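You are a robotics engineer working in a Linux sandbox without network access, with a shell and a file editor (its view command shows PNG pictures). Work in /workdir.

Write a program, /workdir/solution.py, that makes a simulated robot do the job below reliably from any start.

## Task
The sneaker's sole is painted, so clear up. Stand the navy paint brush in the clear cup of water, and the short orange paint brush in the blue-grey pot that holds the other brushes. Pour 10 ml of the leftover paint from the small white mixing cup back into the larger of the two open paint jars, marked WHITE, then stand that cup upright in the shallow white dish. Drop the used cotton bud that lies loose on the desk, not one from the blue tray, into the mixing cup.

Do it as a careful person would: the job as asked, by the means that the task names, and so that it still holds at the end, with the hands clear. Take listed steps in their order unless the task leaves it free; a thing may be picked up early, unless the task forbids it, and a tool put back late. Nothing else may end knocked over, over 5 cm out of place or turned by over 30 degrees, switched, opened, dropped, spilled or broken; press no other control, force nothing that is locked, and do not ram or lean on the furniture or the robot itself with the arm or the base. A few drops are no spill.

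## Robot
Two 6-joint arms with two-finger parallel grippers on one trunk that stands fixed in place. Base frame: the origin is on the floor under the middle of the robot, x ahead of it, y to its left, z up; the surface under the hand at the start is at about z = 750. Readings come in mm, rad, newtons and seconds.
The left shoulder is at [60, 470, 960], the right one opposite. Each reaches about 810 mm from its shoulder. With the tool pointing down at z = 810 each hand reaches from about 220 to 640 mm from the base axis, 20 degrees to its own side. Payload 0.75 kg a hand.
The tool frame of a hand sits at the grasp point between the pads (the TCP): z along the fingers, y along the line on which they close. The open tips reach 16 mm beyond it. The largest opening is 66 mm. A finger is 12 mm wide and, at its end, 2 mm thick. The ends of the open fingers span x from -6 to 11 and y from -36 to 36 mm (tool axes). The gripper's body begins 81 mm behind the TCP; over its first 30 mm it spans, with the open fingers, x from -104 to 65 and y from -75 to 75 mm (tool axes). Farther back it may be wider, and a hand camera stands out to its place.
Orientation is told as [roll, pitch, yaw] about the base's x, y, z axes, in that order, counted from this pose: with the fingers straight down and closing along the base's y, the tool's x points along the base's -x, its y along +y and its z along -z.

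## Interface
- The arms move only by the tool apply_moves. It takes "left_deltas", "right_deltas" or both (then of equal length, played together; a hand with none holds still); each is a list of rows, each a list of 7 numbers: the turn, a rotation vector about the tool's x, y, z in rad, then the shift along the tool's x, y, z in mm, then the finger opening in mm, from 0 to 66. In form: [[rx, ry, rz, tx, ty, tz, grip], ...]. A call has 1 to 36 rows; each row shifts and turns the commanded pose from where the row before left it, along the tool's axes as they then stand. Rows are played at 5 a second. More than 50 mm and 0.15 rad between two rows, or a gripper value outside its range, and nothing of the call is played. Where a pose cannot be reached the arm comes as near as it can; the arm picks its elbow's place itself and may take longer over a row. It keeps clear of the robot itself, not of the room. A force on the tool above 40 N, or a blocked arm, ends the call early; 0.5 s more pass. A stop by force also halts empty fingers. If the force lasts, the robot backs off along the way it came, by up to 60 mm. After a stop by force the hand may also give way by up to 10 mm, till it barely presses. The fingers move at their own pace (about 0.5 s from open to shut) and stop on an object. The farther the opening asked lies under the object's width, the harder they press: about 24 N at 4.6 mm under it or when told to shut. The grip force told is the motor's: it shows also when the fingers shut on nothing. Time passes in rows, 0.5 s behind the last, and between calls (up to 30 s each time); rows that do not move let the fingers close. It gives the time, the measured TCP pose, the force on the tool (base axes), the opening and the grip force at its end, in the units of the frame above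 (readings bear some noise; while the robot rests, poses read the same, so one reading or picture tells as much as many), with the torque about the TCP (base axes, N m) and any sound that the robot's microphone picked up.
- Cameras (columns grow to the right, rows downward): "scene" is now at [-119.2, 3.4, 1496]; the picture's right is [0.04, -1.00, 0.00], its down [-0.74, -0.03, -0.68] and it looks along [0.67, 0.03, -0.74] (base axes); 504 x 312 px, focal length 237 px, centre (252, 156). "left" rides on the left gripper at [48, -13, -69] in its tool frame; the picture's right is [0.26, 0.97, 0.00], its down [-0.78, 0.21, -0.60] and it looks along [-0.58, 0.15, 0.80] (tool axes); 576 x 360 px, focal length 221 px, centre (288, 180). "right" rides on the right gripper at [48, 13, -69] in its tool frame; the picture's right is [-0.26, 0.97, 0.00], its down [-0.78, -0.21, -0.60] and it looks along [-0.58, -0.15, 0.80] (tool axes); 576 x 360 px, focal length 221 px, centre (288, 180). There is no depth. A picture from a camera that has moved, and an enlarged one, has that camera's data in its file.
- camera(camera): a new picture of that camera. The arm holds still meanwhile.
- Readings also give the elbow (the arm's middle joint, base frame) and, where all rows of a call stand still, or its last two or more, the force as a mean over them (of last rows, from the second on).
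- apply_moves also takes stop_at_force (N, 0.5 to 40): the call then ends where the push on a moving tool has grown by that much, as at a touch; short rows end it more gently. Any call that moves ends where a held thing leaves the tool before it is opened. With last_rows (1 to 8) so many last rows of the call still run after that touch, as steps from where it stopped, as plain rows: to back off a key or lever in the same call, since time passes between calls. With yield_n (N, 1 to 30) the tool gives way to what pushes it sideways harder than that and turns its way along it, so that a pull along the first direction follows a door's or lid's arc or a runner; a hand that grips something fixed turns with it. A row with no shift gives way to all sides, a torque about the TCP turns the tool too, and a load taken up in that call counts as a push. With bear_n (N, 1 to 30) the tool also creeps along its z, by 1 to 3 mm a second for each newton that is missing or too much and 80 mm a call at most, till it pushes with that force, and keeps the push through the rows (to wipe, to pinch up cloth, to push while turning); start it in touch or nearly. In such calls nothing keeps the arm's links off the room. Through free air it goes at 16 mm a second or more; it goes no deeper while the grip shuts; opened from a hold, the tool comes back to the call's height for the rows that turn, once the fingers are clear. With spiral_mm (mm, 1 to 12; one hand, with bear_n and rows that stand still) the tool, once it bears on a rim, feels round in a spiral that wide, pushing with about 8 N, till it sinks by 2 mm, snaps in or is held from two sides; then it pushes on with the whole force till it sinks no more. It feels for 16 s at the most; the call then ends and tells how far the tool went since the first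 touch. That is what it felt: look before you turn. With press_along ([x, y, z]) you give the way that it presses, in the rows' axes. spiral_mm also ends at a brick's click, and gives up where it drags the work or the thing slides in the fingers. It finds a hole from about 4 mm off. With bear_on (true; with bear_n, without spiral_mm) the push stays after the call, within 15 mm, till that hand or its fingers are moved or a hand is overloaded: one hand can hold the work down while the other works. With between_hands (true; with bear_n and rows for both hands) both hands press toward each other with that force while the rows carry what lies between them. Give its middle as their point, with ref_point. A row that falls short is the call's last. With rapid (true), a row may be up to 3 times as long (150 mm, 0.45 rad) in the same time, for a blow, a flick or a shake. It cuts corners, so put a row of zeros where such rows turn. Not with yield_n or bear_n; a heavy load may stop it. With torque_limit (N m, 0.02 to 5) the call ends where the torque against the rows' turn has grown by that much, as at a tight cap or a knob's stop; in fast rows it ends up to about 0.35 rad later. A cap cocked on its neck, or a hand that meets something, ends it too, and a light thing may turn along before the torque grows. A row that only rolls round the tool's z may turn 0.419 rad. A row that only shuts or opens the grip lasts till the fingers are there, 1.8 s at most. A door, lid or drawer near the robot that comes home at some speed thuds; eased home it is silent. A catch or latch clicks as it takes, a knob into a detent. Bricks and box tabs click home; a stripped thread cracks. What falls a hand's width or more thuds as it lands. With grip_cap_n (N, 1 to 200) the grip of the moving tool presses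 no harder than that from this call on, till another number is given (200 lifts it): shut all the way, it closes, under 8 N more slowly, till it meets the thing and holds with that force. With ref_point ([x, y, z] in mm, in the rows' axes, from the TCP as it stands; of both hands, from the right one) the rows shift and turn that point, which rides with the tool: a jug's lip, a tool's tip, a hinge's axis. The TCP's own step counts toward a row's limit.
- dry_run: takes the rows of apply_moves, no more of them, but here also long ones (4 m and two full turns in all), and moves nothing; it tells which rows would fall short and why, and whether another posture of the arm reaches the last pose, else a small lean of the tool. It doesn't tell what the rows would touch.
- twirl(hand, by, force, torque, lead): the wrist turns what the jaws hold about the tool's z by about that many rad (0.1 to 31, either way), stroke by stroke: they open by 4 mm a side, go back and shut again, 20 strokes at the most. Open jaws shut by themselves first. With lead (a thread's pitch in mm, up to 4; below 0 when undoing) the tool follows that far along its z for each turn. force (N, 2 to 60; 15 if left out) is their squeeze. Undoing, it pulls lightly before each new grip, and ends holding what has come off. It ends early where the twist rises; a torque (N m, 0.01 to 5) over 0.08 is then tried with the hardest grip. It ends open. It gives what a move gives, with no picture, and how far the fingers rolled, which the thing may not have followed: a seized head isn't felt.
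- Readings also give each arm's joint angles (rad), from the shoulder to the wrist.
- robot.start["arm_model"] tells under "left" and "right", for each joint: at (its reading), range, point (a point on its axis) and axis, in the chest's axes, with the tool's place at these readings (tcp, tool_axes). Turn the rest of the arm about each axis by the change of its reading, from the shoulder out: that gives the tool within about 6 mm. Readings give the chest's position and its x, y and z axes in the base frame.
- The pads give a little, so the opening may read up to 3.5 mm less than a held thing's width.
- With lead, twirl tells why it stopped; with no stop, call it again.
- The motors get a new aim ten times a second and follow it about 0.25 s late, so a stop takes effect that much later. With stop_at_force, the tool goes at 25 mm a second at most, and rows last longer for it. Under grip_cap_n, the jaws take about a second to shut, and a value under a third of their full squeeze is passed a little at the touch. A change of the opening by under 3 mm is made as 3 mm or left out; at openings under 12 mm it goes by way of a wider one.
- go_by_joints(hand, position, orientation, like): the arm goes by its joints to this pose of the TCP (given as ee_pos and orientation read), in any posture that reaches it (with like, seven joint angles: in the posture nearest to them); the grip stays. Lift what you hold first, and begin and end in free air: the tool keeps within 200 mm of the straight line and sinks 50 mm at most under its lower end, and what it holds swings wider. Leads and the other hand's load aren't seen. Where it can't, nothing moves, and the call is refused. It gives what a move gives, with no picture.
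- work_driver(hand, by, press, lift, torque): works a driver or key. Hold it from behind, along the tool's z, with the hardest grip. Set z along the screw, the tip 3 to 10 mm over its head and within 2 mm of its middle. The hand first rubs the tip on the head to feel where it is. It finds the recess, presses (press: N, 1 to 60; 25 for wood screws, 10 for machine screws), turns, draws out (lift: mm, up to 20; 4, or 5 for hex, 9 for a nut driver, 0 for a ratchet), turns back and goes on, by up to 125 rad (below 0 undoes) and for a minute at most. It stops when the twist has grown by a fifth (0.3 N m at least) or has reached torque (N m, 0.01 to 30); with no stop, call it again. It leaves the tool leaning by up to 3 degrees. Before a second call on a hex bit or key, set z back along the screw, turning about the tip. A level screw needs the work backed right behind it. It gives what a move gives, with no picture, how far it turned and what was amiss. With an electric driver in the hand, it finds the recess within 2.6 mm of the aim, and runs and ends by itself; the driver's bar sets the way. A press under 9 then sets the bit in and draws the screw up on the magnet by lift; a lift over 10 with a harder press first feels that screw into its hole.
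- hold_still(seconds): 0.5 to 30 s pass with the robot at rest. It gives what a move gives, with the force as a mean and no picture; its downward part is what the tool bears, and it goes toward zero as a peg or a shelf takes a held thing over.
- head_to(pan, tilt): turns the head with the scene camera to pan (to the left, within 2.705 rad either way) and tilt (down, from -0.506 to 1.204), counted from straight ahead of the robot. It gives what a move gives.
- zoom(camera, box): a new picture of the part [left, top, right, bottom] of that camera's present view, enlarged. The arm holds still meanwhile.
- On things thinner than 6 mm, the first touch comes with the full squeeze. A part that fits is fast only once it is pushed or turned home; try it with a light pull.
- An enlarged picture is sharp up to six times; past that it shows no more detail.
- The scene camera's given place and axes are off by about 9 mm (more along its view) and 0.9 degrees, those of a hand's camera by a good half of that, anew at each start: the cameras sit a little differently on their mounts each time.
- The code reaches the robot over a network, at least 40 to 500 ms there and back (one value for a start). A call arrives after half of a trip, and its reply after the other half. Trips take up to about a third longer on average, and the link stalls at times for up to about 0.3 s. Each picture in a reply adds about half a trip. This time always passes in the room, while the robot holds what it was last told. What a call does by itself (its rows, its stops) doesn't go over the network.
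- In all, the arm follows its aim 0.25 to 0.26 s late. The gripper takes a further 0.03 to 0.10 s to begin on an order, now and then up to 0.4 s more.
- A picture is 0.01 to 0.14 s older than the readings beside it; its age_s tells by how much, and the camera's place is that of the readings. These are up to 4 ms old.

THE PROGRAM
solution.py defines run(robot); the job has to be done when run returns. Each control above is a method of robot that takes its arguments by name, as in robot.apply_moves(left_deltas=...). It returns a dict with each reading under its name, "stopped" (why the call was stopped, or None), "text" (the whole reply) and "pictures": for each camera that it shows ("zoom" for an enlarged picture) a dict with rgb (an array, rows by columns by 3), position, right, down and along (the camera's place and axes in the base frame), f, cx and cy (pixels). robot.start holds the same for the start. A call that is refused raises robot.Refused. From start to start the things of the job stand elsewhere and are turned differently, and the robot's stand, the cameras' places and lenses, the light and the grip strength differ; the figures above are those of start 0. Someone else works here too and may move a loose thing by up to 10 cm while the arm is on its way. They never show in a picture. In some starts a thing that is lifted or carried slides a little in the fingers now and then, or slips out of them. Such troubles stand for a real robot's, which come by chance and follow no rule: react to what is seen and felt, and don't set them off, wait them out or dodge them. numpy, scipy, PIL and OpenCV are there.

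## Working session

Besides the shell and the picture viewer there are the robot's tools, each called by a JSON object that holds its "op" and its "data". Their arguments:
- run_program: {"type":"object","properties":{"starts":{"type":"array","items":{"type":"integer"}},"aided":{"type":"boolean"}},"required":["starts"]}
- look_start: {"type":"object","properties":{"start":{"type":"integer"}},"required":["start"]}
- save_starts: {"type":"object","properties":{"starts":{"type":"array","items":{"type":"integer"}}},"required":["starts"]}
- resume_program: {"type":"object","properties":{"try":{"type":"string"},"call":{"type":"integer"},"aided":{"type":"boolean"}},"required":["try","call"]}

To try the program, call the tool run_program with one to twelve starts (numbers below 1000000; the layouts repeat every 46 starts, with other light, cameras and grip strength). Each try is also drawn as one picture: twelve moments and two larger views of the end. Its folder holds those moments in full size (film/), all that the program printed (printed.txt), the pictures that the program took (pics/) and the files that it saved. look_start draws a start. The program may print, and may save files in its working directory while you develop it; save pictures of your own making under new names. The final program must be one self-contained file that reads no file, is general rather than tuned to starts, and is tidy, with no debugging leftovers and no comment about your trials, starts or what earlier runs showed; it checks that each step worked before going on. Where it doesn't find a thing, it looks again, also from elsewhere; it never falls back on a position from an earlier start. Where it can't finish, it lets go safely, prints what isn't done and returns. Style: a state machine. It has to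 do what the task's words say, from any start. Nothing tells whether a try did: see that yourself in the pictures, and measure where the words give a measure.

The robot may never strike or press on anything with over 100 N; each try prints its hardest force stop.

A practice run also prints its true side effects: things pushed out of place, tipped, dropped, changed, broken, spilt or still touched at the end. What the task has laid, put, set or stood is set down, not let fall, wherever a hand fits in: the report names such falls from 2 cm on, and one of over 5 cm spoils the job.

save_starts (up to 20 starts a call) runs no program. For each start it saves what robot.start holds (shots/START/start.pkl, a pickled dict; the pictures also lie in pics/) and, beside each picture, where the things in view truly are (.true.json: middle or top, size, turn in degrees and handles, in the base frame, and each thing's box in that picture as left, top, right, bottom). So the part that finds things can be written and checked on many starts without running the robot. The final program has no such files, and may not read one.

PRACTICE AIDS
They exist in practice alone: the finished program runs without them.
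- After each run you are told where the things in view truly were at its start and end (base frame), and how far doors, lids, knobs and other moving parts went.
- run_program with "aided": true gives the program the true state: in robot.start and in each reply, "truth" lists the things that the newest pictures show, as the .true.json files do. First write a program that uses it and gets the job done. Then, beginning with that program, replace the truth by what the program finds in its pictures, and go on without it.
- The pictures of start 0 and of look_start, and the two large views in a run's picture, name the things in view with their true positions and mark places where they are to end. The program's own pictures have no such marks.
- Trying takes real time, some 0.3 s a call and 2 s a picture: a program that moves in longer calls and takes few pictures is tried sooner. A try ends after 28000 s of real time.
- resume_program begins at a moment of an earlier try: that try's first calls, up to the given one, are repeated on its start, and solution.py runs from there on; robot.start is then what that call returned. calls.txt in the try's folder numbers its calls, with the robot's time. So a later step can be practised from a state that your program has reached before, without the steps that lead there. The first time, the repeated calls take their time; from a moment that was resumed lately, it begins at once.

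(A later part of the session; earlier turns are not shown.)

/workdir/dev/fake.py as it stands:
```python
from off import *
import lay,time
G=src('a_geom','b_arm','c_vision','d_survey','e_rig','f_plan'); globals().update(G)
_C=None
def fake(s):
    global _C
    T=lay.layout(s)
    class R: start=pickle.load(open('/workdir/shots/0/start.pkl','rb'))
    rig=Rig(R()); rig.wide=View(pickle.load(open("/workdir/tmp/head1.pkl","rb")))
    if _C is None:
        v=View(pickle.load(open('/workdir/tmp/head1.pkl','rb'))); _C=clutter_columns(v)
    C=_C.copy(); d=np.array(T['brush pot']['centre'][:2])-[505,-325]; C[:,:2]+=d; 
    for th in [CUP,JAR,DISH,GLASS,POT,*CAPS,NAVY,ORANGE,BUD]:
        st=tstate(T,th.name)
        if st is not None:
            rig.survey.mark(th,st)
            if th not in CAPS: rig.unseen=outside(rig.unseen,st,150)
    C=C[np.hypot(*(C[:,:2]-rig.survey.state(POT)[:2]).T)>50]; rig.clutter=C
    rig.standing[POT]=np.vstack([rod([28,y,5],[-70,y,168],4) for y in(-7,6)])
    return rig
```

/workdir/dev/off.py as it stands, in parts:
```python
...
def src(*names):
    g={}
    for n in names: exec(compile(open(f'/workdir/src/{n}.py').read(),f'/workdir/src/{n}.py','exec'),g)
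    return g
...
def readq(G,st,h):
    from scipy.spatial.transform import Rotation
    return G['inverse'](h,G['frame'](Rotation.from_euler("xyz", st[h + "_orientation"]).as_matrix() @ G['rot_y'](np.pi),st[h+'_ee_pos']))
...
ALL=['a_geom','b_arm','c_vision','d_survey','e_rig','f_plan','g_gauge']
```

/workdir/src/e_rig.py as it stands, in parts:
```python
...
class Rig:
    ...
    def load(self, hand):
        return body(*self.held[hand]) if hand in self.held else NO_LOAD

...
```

View /workdir/tmp/a.png

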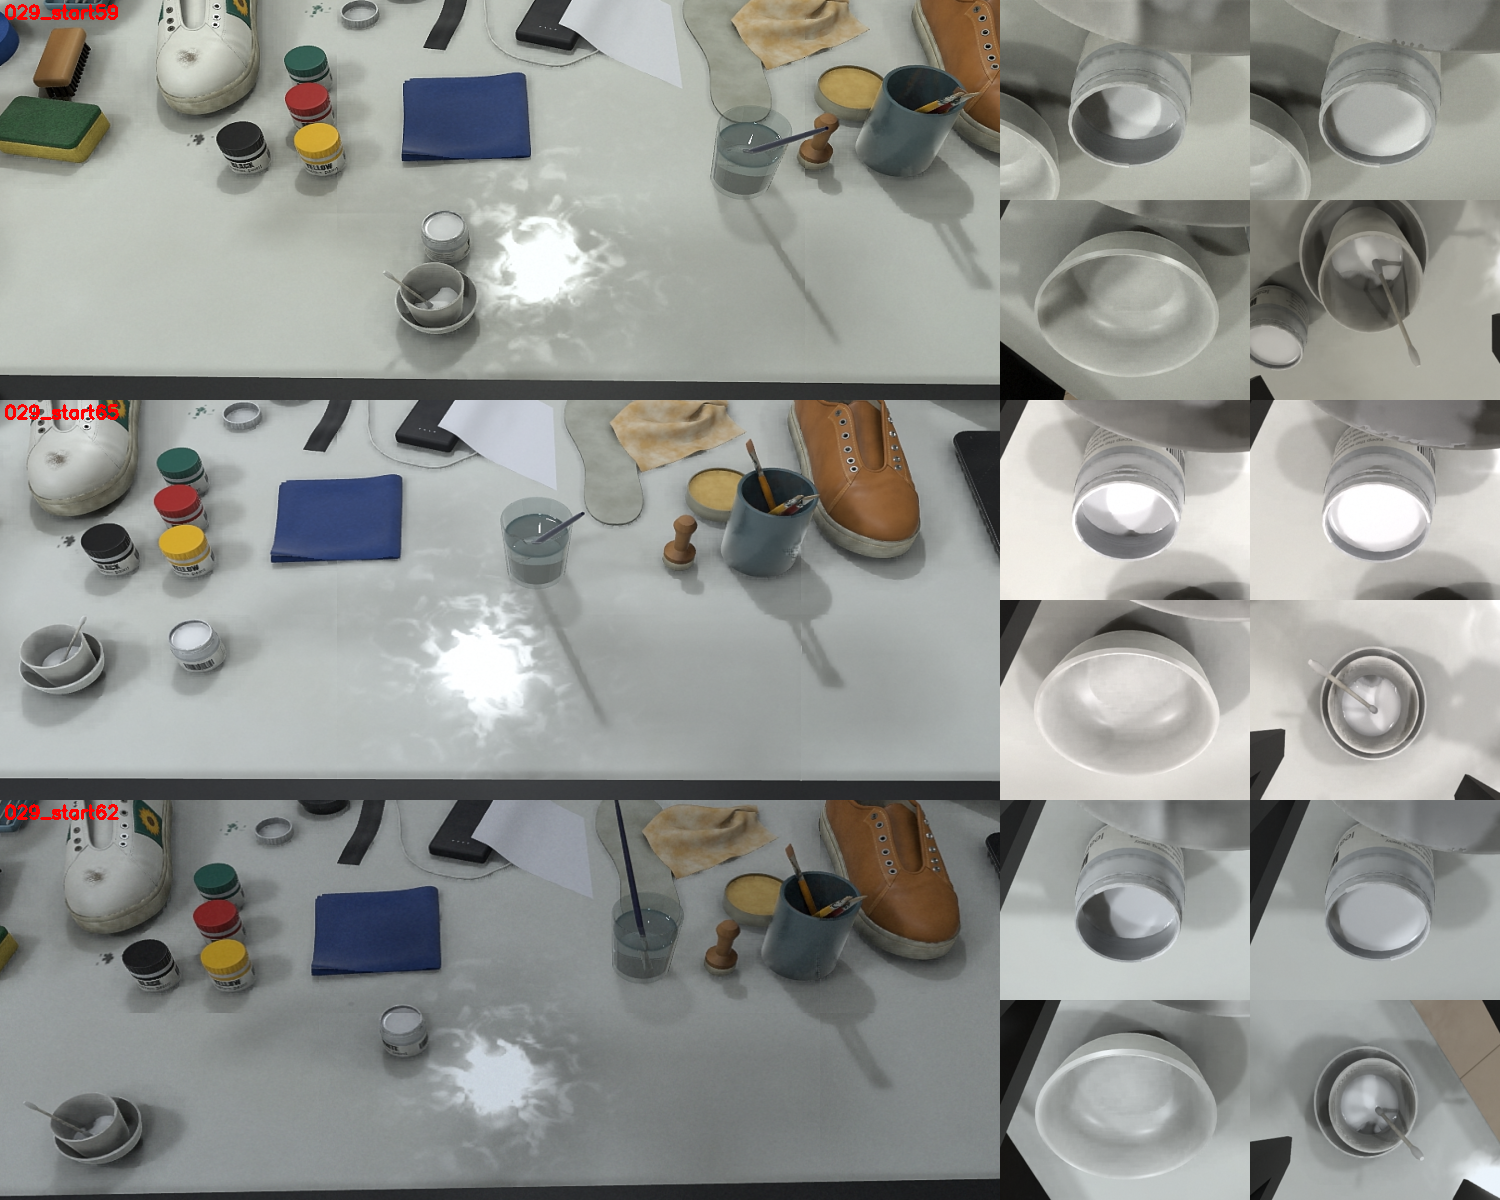

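```bash
cd /workdir && cat > tmp/td2.py <<'E'
from off import *
import sys
G=src(*ALL)
r,a,b=sys.argv[1],int(sys.argv[2]),int(sys.argv[3]); L=load(r)
h=sys.argv[4]
ref=None
for i in range(a,b):
    n,k,o=L[i]
    if h+'_ee_pos' not in o: continue
    q=readq(G,o,h); p=np.array(o[h+'_ee_pos'])
    if ref is None: ref=(p,q)
    rows=np.array(k.get(h+'_deltas',[[0]*7])); 
    print(i,n[:5],o['tag'][9:25],len(rows),'g%.0f'%rows[-1,6],'p',(p-ref[0]).round(1),'dq',np.degrees(q-ref[1]).round(1),'F',np.round(o[h+'_contact_force']),'w',o[h+'_grip_width'])
print(np.degrees(ref[1]))
E
./py tmp/td2.py 029_start59 257 278 right; ./py tmp/td2.py 028_start58 273 296 right; ls runs/029_start59/film
```

```text
257 apply  21 g66 p [0. 0. 0.] dq [0. 0. 0. 0. 0. 0.] F [-22. -20.   2.] w 66.0
258 hold_ look/picture 1 g0 p [ 0.4  0.3 -0.4] dq [ 0.   0.1 -0.1 -0.1 -0.1  0. ] F [-18. -18.   2.] w 66.0
260 apply set_grip 3 g41 p [-0.1  0.5 -0.4] dq [-0.   0.   0.   0.3 -0.1  0.2] F [-15. -14.   2.] w 41.0
261 apply  4 g41 p [ -1.9   2.2 -18.7] dq [ 0.3  1.2  1.3 -0.1 -2.7  2.3] F [1. 2. 5.] w 41.0
262 apply  1 g41 p [ -3.1   1.1 -22.9] dq [ 0.3  1.2  2.2 -0.1 -3.5  2.2] F [6. 5. 5.] w 41.0
263 apply  5 g41 p [ -4.2   0.1 -37.4] dq [ 0.3  2.2  3.  -0.1 -5.1  2.3] F [-7. -7.  6.] w 41.0
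264 apply touch_down 1 g41 p [ -3.9   0.5 -38.6] dq [ 0.3  2.4  2.8 -0.1 -5.2  2.4] F [-2. -1.  5.] w 41.0
265 apply touch_down 1 g41 p [ -3.7   0.8 -39.5] dq [ 0.3  2.5  2.9 -0.1 -5.5  2.4] F [1. 1. 5.] w 41.0
266 apply touch_down 1 g41 p [ -3.4   1.  -40.8] dq [ 0.3  2.5  3.1 -0.1 -5.9  2.4] F [5. 5. 6.] w 41.0
267 apply touch_down 1 g41 p [ -4.1   0.6 -44.2] dq [ 0.3  2.8  3.2 -0.1 -6.1  2.4] F [-3. -2.  5.] w 41.0
268 apply touch_down 1 g41 p [ -3.5   0.9 -45.7] dq [ 0.3  3.1  3.  -0.2 -6.3  2.4] F [5. 4. 5.] w 41.0
269 apply touch_down 1 g41 p [ -3.7   0.6 -47.1] dq [ 0.3  3.1  3.2 -0.2 -6.5  2.4] F [1. 0. 7.] w 41.0
270 apply touch_down 1 g41 p [ -3.5   0.6 -47.2] dq [ 0.3  3.1  3.1 -0.2 -6.5  2.4] F [ 3.  2. 10.] w 41.2
271 apply touch_down 1 g41 p [ -3.4   0.6 -47.1] dq [ 0.3  3.1  3.2 -0.2 -6.6  2.4] F [-2. -1. 12.] w 41.5
272 apply touch_down 1 g41 p [ -3.6   0.6 -47.1] dq [ 0.3  3.1  3.2 -0.2 -6.5  2.4] F [-2. -2.  6.] w 41.2
273 apply set_grip 3 g0 p [ -5.7   1.2 -46. ] dq [ 0.5  3.   3.1 -0.1 -6.   2.8] F [-14. -14.   6.] w 4.2
274 apply set_grip 3 g0 p [ -5.5   1.3 -46. ] dq [ 0.5  3.   3.2 -0.1 -6.1  2.9] F [-14. -14.   7.] w 3.5
275 apply  9 g0 p [-8.  -2.2  1.2] dq [ 0.4 -0.6  0.9 -0.1  1.3  2.2] F [-2. -1. -9.] w 3.5
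276 hold_ picture 1 g0 p [-7.8 -2.   2.1] dq [ 0.5 -0.6  0.9 -0.2  1.3  2.3] F [-1.  0. -9.] w 3.5
[ 43.67  56.36  46.29  -3.21  77.53 111.72]
273 hold_ look/picture 1 g0 p [0. 0. 0.] dq [0. 0. 0. 0. 0. 0.] F [0. 0. 4.] w 66.1
275 apply set_grip 3 g41 p [-0.3  0.1 -1.2] dq [ 0.  -0.   0.3 -0.  -0.2  0. ] F [6. 4. 5.] w 41.0
276 apply  5 g41 p [  4.5   1.8 -21. ] dq [-0.3  2.3 -0.5  0.5 -2.6 -1.8] F [-21. -14.   3.] w 41.0
277 apply  1 g41 p [  3.1   0.1 -24.7] dq [-0.5  2.7 -0.7  1.1 -2.1 -2.2] F [-24. -17.   3.] w 41.0
278 apply  5 g41 p [  1.9  -0.9 -41.9] dq [-0.5  3.8  0.6  1.2 -4.2 -2.3] F [4. 2. 5.] w 41.0
279 apply touch_down 1 g41 p [  1.8  -1.  -43.6] dq [-0.5  3.6  1.3  1.2 -4.9 -2.4] F [6. 5. 5.] w 41.0
280 apply touch_down 1 g41 p [  2.   -1.  -46.3] dq [-0.6  3.9  1.1  1.2 -5.  -2.4] F [5. 5. 7.] w 41.0
281 apply touch_down 1 g41 p [  2.   -1.  -46.3] dq [-0.6  3.9  1.1  1.2 -5.  -2.4] F [2. 2. 8.] w 41.0
282 apply touch_down 1 g41 p [  2.1  -0.9 -46.3] dq [-0.6  4.   1.   1.3 -5.  -2.4] F [-0. -0. 10.] w 41.0
283 apply touch_down 1 g41 p [  2.1  -0.8 -46.3] dq [-0.6  4.   0.9  1.3 -4.9 -2.4] F [-4. -4. 11.] w 41.4
284 apply touch_down 1 g41 p [  2.1  -0.8 -46.3] dq [-0.6  4.   0.9  1.3 -4.9 -2.4] F [-9. -7.  9.] w 41.4
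285 apply set_grip 3 g29 p [  2.1  -1.7 -47.5] dq [-0.6  4.9 -0.5  1.2 -3.7 -2.4] F [3. 2. 8.] w 29.3
286 apply touch_down 1 g29 p [  2.2  -1.7 -47.5] dq [-0.6  4.9 -0.6  1.2 -3.7 -2.4] F [-11.  -8.   9.] w 29.3
287 apply touch_down 1 g29 p [  2.2  -1.5 -47.5] dq [-0.6  4.8 -0.4  1.3 -3.8 -2.4] F [ 4.  3. 12.] w 29.6
288 apply touch_down 1 g29 p [  2.3  -1.5 -47.5] dq [-0.6  4.8 -0.5  1.3 -3.8 -2.4] F [-2. -0. 12.] w 30.0
289 apply touch_down 1 g29 p [  2.4  -1.4 -47.5] dq [-0.6  5.  -0.8  1.2 -3.6 -2.2] F [-4. -3. 13.] w 30.0
290 apply touch_down 1 g29 p [  2.3  -1.5 -47.5] dq [-0.6  4.9 -0.6  1.2 -3.7 -2.2] F [-9. -6.  7.] w 29.6
291 apply set_grip 3 g0 p [  1.3   0.9 -46.8] dq [-0.5  4.5 -0.   1.6 -4.3 -2.1] F [-6. -3.  7.] w 10.3
292 apply set_grip 3 g0 p [  1.4   0.9 -45.9] dq [-0.5  4.5 -0.2  1.5 -4.1 -2.6] F [-15. -10.   6.] w 0.0
293 apply  9 g0 p [ 0.6 -3.8 -5.4] dq [-0.6  2.3 -3.5  1.   2.9 -1.7] F [-3. -2. -8.] w 0.0
294 hold_ picture 1 g0 p [ 1.1 -3.6 -4.2] dq [-0.7  2.5 -4.2  1.   3.3 -1.6] F [-2. -2. -8.] w 0.0
[  36.09   62.33   34.45    2.17   77.67 -136.4 ]
00_0s.png
01_23s.png
02_46s.png
03_68s.png
04_92s.png
05_115s.png
06_146s.png
07_187s.png
08_240s.png
09_307s.png
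10_387s.png
11_458s.png
```

```bash
cd /workdir && cat tmp/pl.py; ls shots | tr '\n' ' '; grep -n "buds\|search" runs/029_start58/dbg.txt | head
```

```text
from fake import *
def d(g): return 't%.0f b%.0f s%.0f'%(-np.degrees(np.arcsin(g.tool[2,0])),np.degrees(np.arcsin(g.tool[2,1])),np.degrees(np.arctan((g.opening-AJAR)/10)))
for s in eval(sys.argv[1]):
    rig=fake(s); P=Planner(rig); S=rig.survey; o=f'{s:2d}'; t0=time.time()
    for ch in CHORES:
        if ch.thing not in S.marks: continue
        if ch.thing is NAVY and BUD in S.marks: P.reserve(CHORES[-1])
        for it in range(2):
            c,g=min((P.grasp(h,ch,True,True) for h in SIDE),key=lambda p:p[0])
            if c<14: break
            c0,g0=min((P.grasp(h,ch,False,True) for h in SIDE),key=lambda p:p[0])
            if g0 is None: o+=' | NONE'; g=None; break
            if c-c0<10: break
            cl,st=P.laying(g0,ch,g0.hold); o+=f' | RELAY({c:.1f}) {g0.hand[0]} {c0:.1f} {d(g0)} lay {cl:.1f}'; S.mark(ch.thing,st)
        if g is not None:
            o+=f' | {g.hand[0]} {c:.1f}'
            if isinstance(ch.thing,Stick):
                tool=P.insertion(g.hand,ch,g.hold,g.end)[1][1]; up=-g.end*(tool@g.hold)[:3,0]; az=np.arctan2(up[1],up[0]); o+=' '+d(g)+' az%.0f'%np.degrees(az)*(ch.thing is NAVY)
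                if ch.thing is NAVY: rig.standing[GLASS]=rod(-25*heading(az)+5*UP,87*heading(az)+171*UP,5)
        del S.marks[ch.thing]
        if ch.thing is CUP: S.mark(CUP_IN_DISH,S.state(DISH))
    print(o,' %.0fs'%(time.time()-t0),flush=True)
0 1 10 11 12 13 14 15 16 17 18 19 2 20 21 22 23 24 25 26 27 28 29 3 4 5 6 7 8 9 32:== search:navy t=161 call 105 cotton bud
33:   buds 0.57[ 662. -150.] 0.52[ 521. -122.] 0.50[534. -91.]
35:   buds 0.77[511. -85.]
110:== search:bud t=444 call 280 cotton bud
111:   buds 0.58[ 544. -148.] 0.53[ 658. -145.] 0.53[534. -88.]
113:   buds 
115:   buds 0.95[547. -86.]
```

```bash
cd /workdir && wc -l src/*.py && cat src/f_plan.py
```

```text
   164 src/a_geom.py
   117 src/b_arm.py
   421 src/c_vision.py
   205 src/d_survey.py
   402 src/e_rig.py
   207 src/f_plan.py
   103 src/g_gauge.py
   558 src/h_job.py
  2177 total
# ---------------------------------------------------------------------------- planning

@dataclass(frozen=True)
class Chore:
    """A thing and the vessel that it goes into."""
    words: str
    thing: object
    vessel: Round
    ends: tuple = (1,)     # the end of a stick that may go down: 1 its head, -1 its tail
    grips: tuple = ()      # from that end to where the fingers take it, the best first
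    hover: float = 0.0     # from that end to the vessel's floor as they let go
    lean: float = 0.0


CHORES = [
    Chore("stand the navy brush in the cup of water", NAVY, GLASS, (1,), (135,), 4, 24 * DEG),
    Chore("stand the orange brush in the brush pot", ORANGE, POT, (-1,), (113,), 7, 16 * DEG),
    Chore("pour 10 ml of paint back and stand the mixing cup in the dish", CUP, DISH),
    Chore("drop the cotton bud into the mixing cup", BUD, CUP_IN_DISH, (1, -1), (47, 58), 20, 20 * DEG),
]
AJAR = 24.0        # the opening round a stick
APPROACH = 45.0    # the height above a grasp from which the thing gets a last look
READY = 35 * DEG   # a tilt of the cup at which no paint runs out


@dataclass
class Grasp:
    hand: str
    tool: np.ndarray    # where the fingers close, in the frame of the lying thing
    hold: np.ndarray    # the thing's pose in the tool frame from then on
    end: int
    opening: float


def stick_grasps(chore, grips):
    """Costs, tool poses, holds, lower ends and openings of the grasps with the fingertips on the desk.

    The fingers point to the stick's lower end or, turned `about`, away from it.  As they close they
    turn it by `skew`, though they may ride up on it if the hand is tilted, or tipped sideways by `bank`.
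    """
    skews = np.arange(-70, 71, 10) if chore.thing is BUD else np.array([-15, 0, 15])
    end, grip, about, tilt, skew, bank = combinations(
        chore.ends, grips, (0, 180), np.r_[-30:41:10, 45, 50], skews, (-10, 0, 10))
    costs = np.abs(np.abs(tilt) - 15) / 40 + (skew / 35) ** 2 + (bank / 5) ** 2 + about / 360 \
        + ((np.abs(tilt) > 10) + 2 * (bank != 0)) * np.maximum(np.abs(skew) - 15, 0) / 1.5 + 3 * (tilt > 45) \
        + (np.abs(grip - grips[0]) / 6).clip(0, 2)
    yaw, tilt, skew, bank = (180 * (end < 0) + about) * DEG, tilt * DEG, skew * DEG, bank * DEG
    spot = np.outer(end * (chore.thing.length / 2 - grip), AHEAD)
    toe = np.outer(1.4 + 6.9 * np.sign(tilt), AHEAD) + TIP[2] * UP
    tools = frame(rot_z(yaw + skew) @ rot(np.outer(bank, AHEAD)) @ tool_axes(0, tilt), spot, toe)
    return costs, tools, np.linalg.inv(frame(tool_axes(yaw, tilt), spot, toe)), end, AJAR + 10 * np.abs(np.tan(skew))


def cup_grasps():
    """The same for the cup, taken on both sides of its rim; in a hold its x is where the fingers point."""
    tilt, yaw, end, opening = combinations(np.array([28, 36, 44, 52]) * DEG, COMPASS, [1], [OPEN])
    return (((tilt / DEG - 32) / 20) ** 2, frame(tool_axes(yaw, tilt), CUP.height * UP),
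            np.linalg.inv(frame(tool_axes(0, tilt), CUP.height * UP)), end, opening)


def leaning(thing, end, foot, azimuth, lean, roll=0.0):
    """The pose(s) of a stick that stands on one end at `foot`, its top toward `azimuth`."""
    return frame(rot_z(azimuth) @ rot_y(lean) @ rot_z(roll) @ rot_y(end * np.pi / 2), foot,
                 thing.axis(end * thing.length / 2))


def tipped(vessel, spot, yaw, tilt, back=0.0):
    """The pose(s) of the cup with its lip just over a vessel, or `back` from it, tilted toward `yaw`."""
    above = np.clip(25 * np.tan(np.clip(85 * DEG - tilt, 0, 1.4)) + 8, 12, 56)
    lip = spot + np.multiply.outer(vessel.height + above, UP) - (3 + back) * heading(yaw)
    return frame(rot_z(yaw) @ rot_y(tilt), lip, [CUP.radius, 0, CUP.height])


def upright(cup):
    """The pose(s) of a tilted cup when set upright about its rim."""
    rim = cup[..., :3, 3] + CUP.height * cup[..., :3, 2]
    return frame(rot_z(bearing(cup[..., :3, 1]) - np.pi / 2), rim, CUP.height * UP)


class Planner:
    """Chooses grasps and the poses in which to deliver a thing; each choice comes with its cost."""

    def __init__(self, rig):
        self.rig = rig
        self.reserved = NO_LOAD   # balls where an arm will have to be for the bud

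    def reserve(self, chore):
        """Notes the room that an arm needs to pick this chore's thing up."""
        rig, grasp = self.rig, self.best_grasp(chore)[1]
        if grasp:
            tool = lying_at(rig.survey.state(chore.thing)) @ grasp.tool
            postures = [rig.joints(grasp.hand, shifted(tool, up * UP)) for up in (0, APPROACH)]
            self.reserved = np.vstack([rig.balls(grasp.hand, q, OPEN)[1] for q in postures])

    def best_grasp(self, chore, whole=False, pouring=False):
        return min((self.grasp(hand, chore, whole, pouring) for hand in SIDE), key=lambda plan: plan[0])

    def grasp(self, hand, chore, whole, pouring):
        """The easiest grasp; for the `whole` chore if so told, else just to pick the thing up."""
        rig, thing, onward = self.rig, chore.thing, {}
        if isinstance(thing, Stick):
            grips = chore.grips if whole or thing is BUD else thing.length * np.array([0.5, 0.3, 0.7])
            costs, tools, holds, ends, openings = stick_grasps(chore, grips)
        else:
            costs, tools, holds, ends, openings = cup_grasps()
        poses, obstacles = lying_at(rig.survey.state(thing)) @ tools, rig.obstacles([thing])

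        def surcharge(index, path):
            cost = max(rig.crowding(hand, path[:1], obstacles, openings[index]),
                       rig.crowding(hand, path[1:], obstacles, OPEN))
            key = tuple(ends[index] * holds[index, :3, 0].round(2) + 0.0)
            if whole and cost < np.inf and key not in onward:
                if isinstance(thing, Stick):
                    onward[key] = self.insertion(hand, chore, holds[index], ends[index])[0]
                else:
                    onward[key] = self.setting(hand, holds[index])[0] + (pouring and self.pour(hand, holds[index])[0])
            return cost + onward.get(key, 0)

        cost, index = rig.easiest(hand, costs, np.stack([poses, shifted(poses, APPROACH * UP)], 1), surcharge)
        return cost, None if index is None else Grasp(hand, tools[index], holds[index], ends[index], openings[index])

    def insertion(self, hand, chore, hold, end):
        """Tool poses with a stick's lower end just over the vessel, and just over its floor."""
        rig, vessel = self.rig, chore.vessel
        (floor, narrow), (rim, wide) = vessel.bore[0], vessel.bore[-1]
        spot, others = rig.survey.spot(vessel), rig.standing.get(vessel, NO_LOAD)
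        azimuth, lean, aside = combinations(COMPASS, chore.lean + np.array([-12, -6, 0, 6]) * DEG,
                                            (0, -20, 20) if len(others) else (0,))
        slope = np.tan(lean)[:, None]
        rising = heading(azimuth) * slope + UP
        foot = floor * UP + aside[:, None] * heading(azimuth + np.pi / 2) \
            - heading(azimuth) * (slope * (rim - floor) - wide + narrow) / 2
        shaft = foot + np.linspace(0, 1.5 * (rim - floor), 16)[:, None, None] * rising
        free = (vessel.inner_radius(shaft[:11, :, 2]) - np.linalg.norm(shaft[:11, :, :2], axis=2)).min(0)
        for *middle, radius in others:
            free = np.minimum(free, np.linalg.norm(shaft - middle, axis=2).min(0) - radius)
        costs = np.where(free > 6, np.abs(lean - chore.lean) / (15 * DEG) + 3 * np.clip(1 - free / 14, 0, 1), np.inf)
        if chore.thing is NAVY:   # its long handle is not to hang over later work
            handle = np.stack([spot + out * heading(azimuth) + up * UP for out, up in ((45, 110), (85, 170))])
            for thing in {POT, CUP, JAR, BUD} & set(rig.survey.marks):
                apart = np.linalg.norm((rig.survey.spot(thing) - handle[1])[:, :2], axis=1)
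                costs += 6 * np.clip(1 - apart / 200, 0, 1) ** 2
            apart = np.linalg.norm(handle[:, :, None] - self.reserved[:, :3], axis=3) - self.reserved[:, 3]
            costs += 10 * np.clip(1 - apart.min((0, 2), initial=50) / 50, 0, 1.2) ** 2
        way, roll = combinations(np.flatnonzero(costs < np.inf), COMPASS)
        low = leaning(chore.thing, end, spot + (foot + chore.hover * rising)[way], azimuth[way], lean[way], roll) \
            @ np.linalg.inv(hold)
        poses = np.stack([shifted(low, (rim + 25 - floor - chore.hover) * rising[way]), low], 1)
        obstacles, opening = rig.obstacles([chore.thing]), spot + vessel.outline()[0]
        along = end * (chore.thing.length / 2 - np.linspace(0, 0.8 * chore.grips[0], 8))
        lower_part = place(hold, chore.thing.axis(along))

        def surcharge(index, path):
            watched = np.vstack([opening[::4], place(poses[index, 0], lower_part)])
            return rig.crowding(hand, path[::-1], obstacles, AJAR + 8) + 6 * rig.hiding(hand, path[0], watched)

        cost, index = rig.easiest(hand, costs[way] + 1.5 * (1 + low[:, 2, 2]), poses, surcharge)
        return cost, None if index is None else poses[index]

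    def facing(self, hand, hold, vessel, working):
        """How the cup gets to a vessel most easily: the direction, and the pose from which it has a last look.

        `working` holds the cup's poses at the vessel, each for all directions.
        """
        rig, spot = self.rig, self.rig.survey.spot(vessel)
        around, others = rig.obstacles([CUP, DISH] if vessel is DISH else [CUP]), rig.obstacles([CUP, vessel])
        way, higher = combinations(range(len(COMPASS)), (0.0, 30.0, 60.0))
        back = 42 + vessel.radius + 1.2 * higher[:, None]
        ready = tipped(vessel, spot + np.outer(higher, UP), COMPASS[way], READY, back)
        cups = np.stack([upright(ready), ready, *(poses[way] for poses in working)], 1)

        def surcharge(_, path):
            return max(rig.crowding(hand, path, around, 52), rig.crowding(hand, path, others, 52, body(CUP, hold)))

        tools = cups @ np.linalg.inv(hold)
        far = np.linalg.norm(rig.joints(hand, tools[:, 0]) - rig.arms[hand].q, axis=1) * (hand in rig.held)
        cost, index = rig.easiest(hand, higher / 40 + far / 4, tools, surcharge)
        return cost, None if index is None else (COMPASS[way[index]], ready[index])

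    def pour(self, hand, hold):
        spot = self.rig.survey.spot(JAR)
        return self.facing(hand, hold, JAR, [tipped(JAR, spot, COMPASS, tilt) for tilt in (READY, 60 * DEG, 82 * DEG)])

    def setting(self, hand, hold):
        spot = self.rig.survey.spot(DISH)
        return self.facing(hand, hold, DISH, [frame(rot_z(COMPASS), spot + up * UP) for up in (50, DISH.bore[0][0])])

    def laying(self, grasp, chore, hold):
        """Where on the desk to lay a thing down, handy for the arm that is nearer to its vessel."""
        rig, thing, hand = self.rig, chore.thing, grasp.hand
        goal = rig.survey.spot(chore.vessel)
        base = min(map(shoulder, SIDE), key=lambda point: np.linalg.norm(point - goal))
        states = np.column_stack(combinations(np.arange(290, 450, 30), np.arange(-350, 351, 35), COMPASS))
        lying = lying_at(states)
        outward = (lying[:, :3, 3] - base) * [1, 1, 0]
        costs = 3 * (1 - grasp.end * (unit(outward) * lying[:, :3, 0]).sum(1)) * isinstance(thing, Stick) \
            + np.abs(np.linalg.norm(outward, axis=1) - 470) / 50
        obstacles, low = rig.obstacles([thing]), lying @ np.linalg.inv(hold)

        def surcharge(index, path):
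            room = distance_to(body(thing, lying[index]), obstacles)
            return np.inf if room < 15 else (50 - room) / 8 + rig.crowding(hand, path, obstacles, grasp.opening)

        cost, index = rig.easiest(hand, costs, np.stack([shifted(low, APPROACH * UP), low], 1), surcharge)
        return cost, None if index is None else states[index]
```

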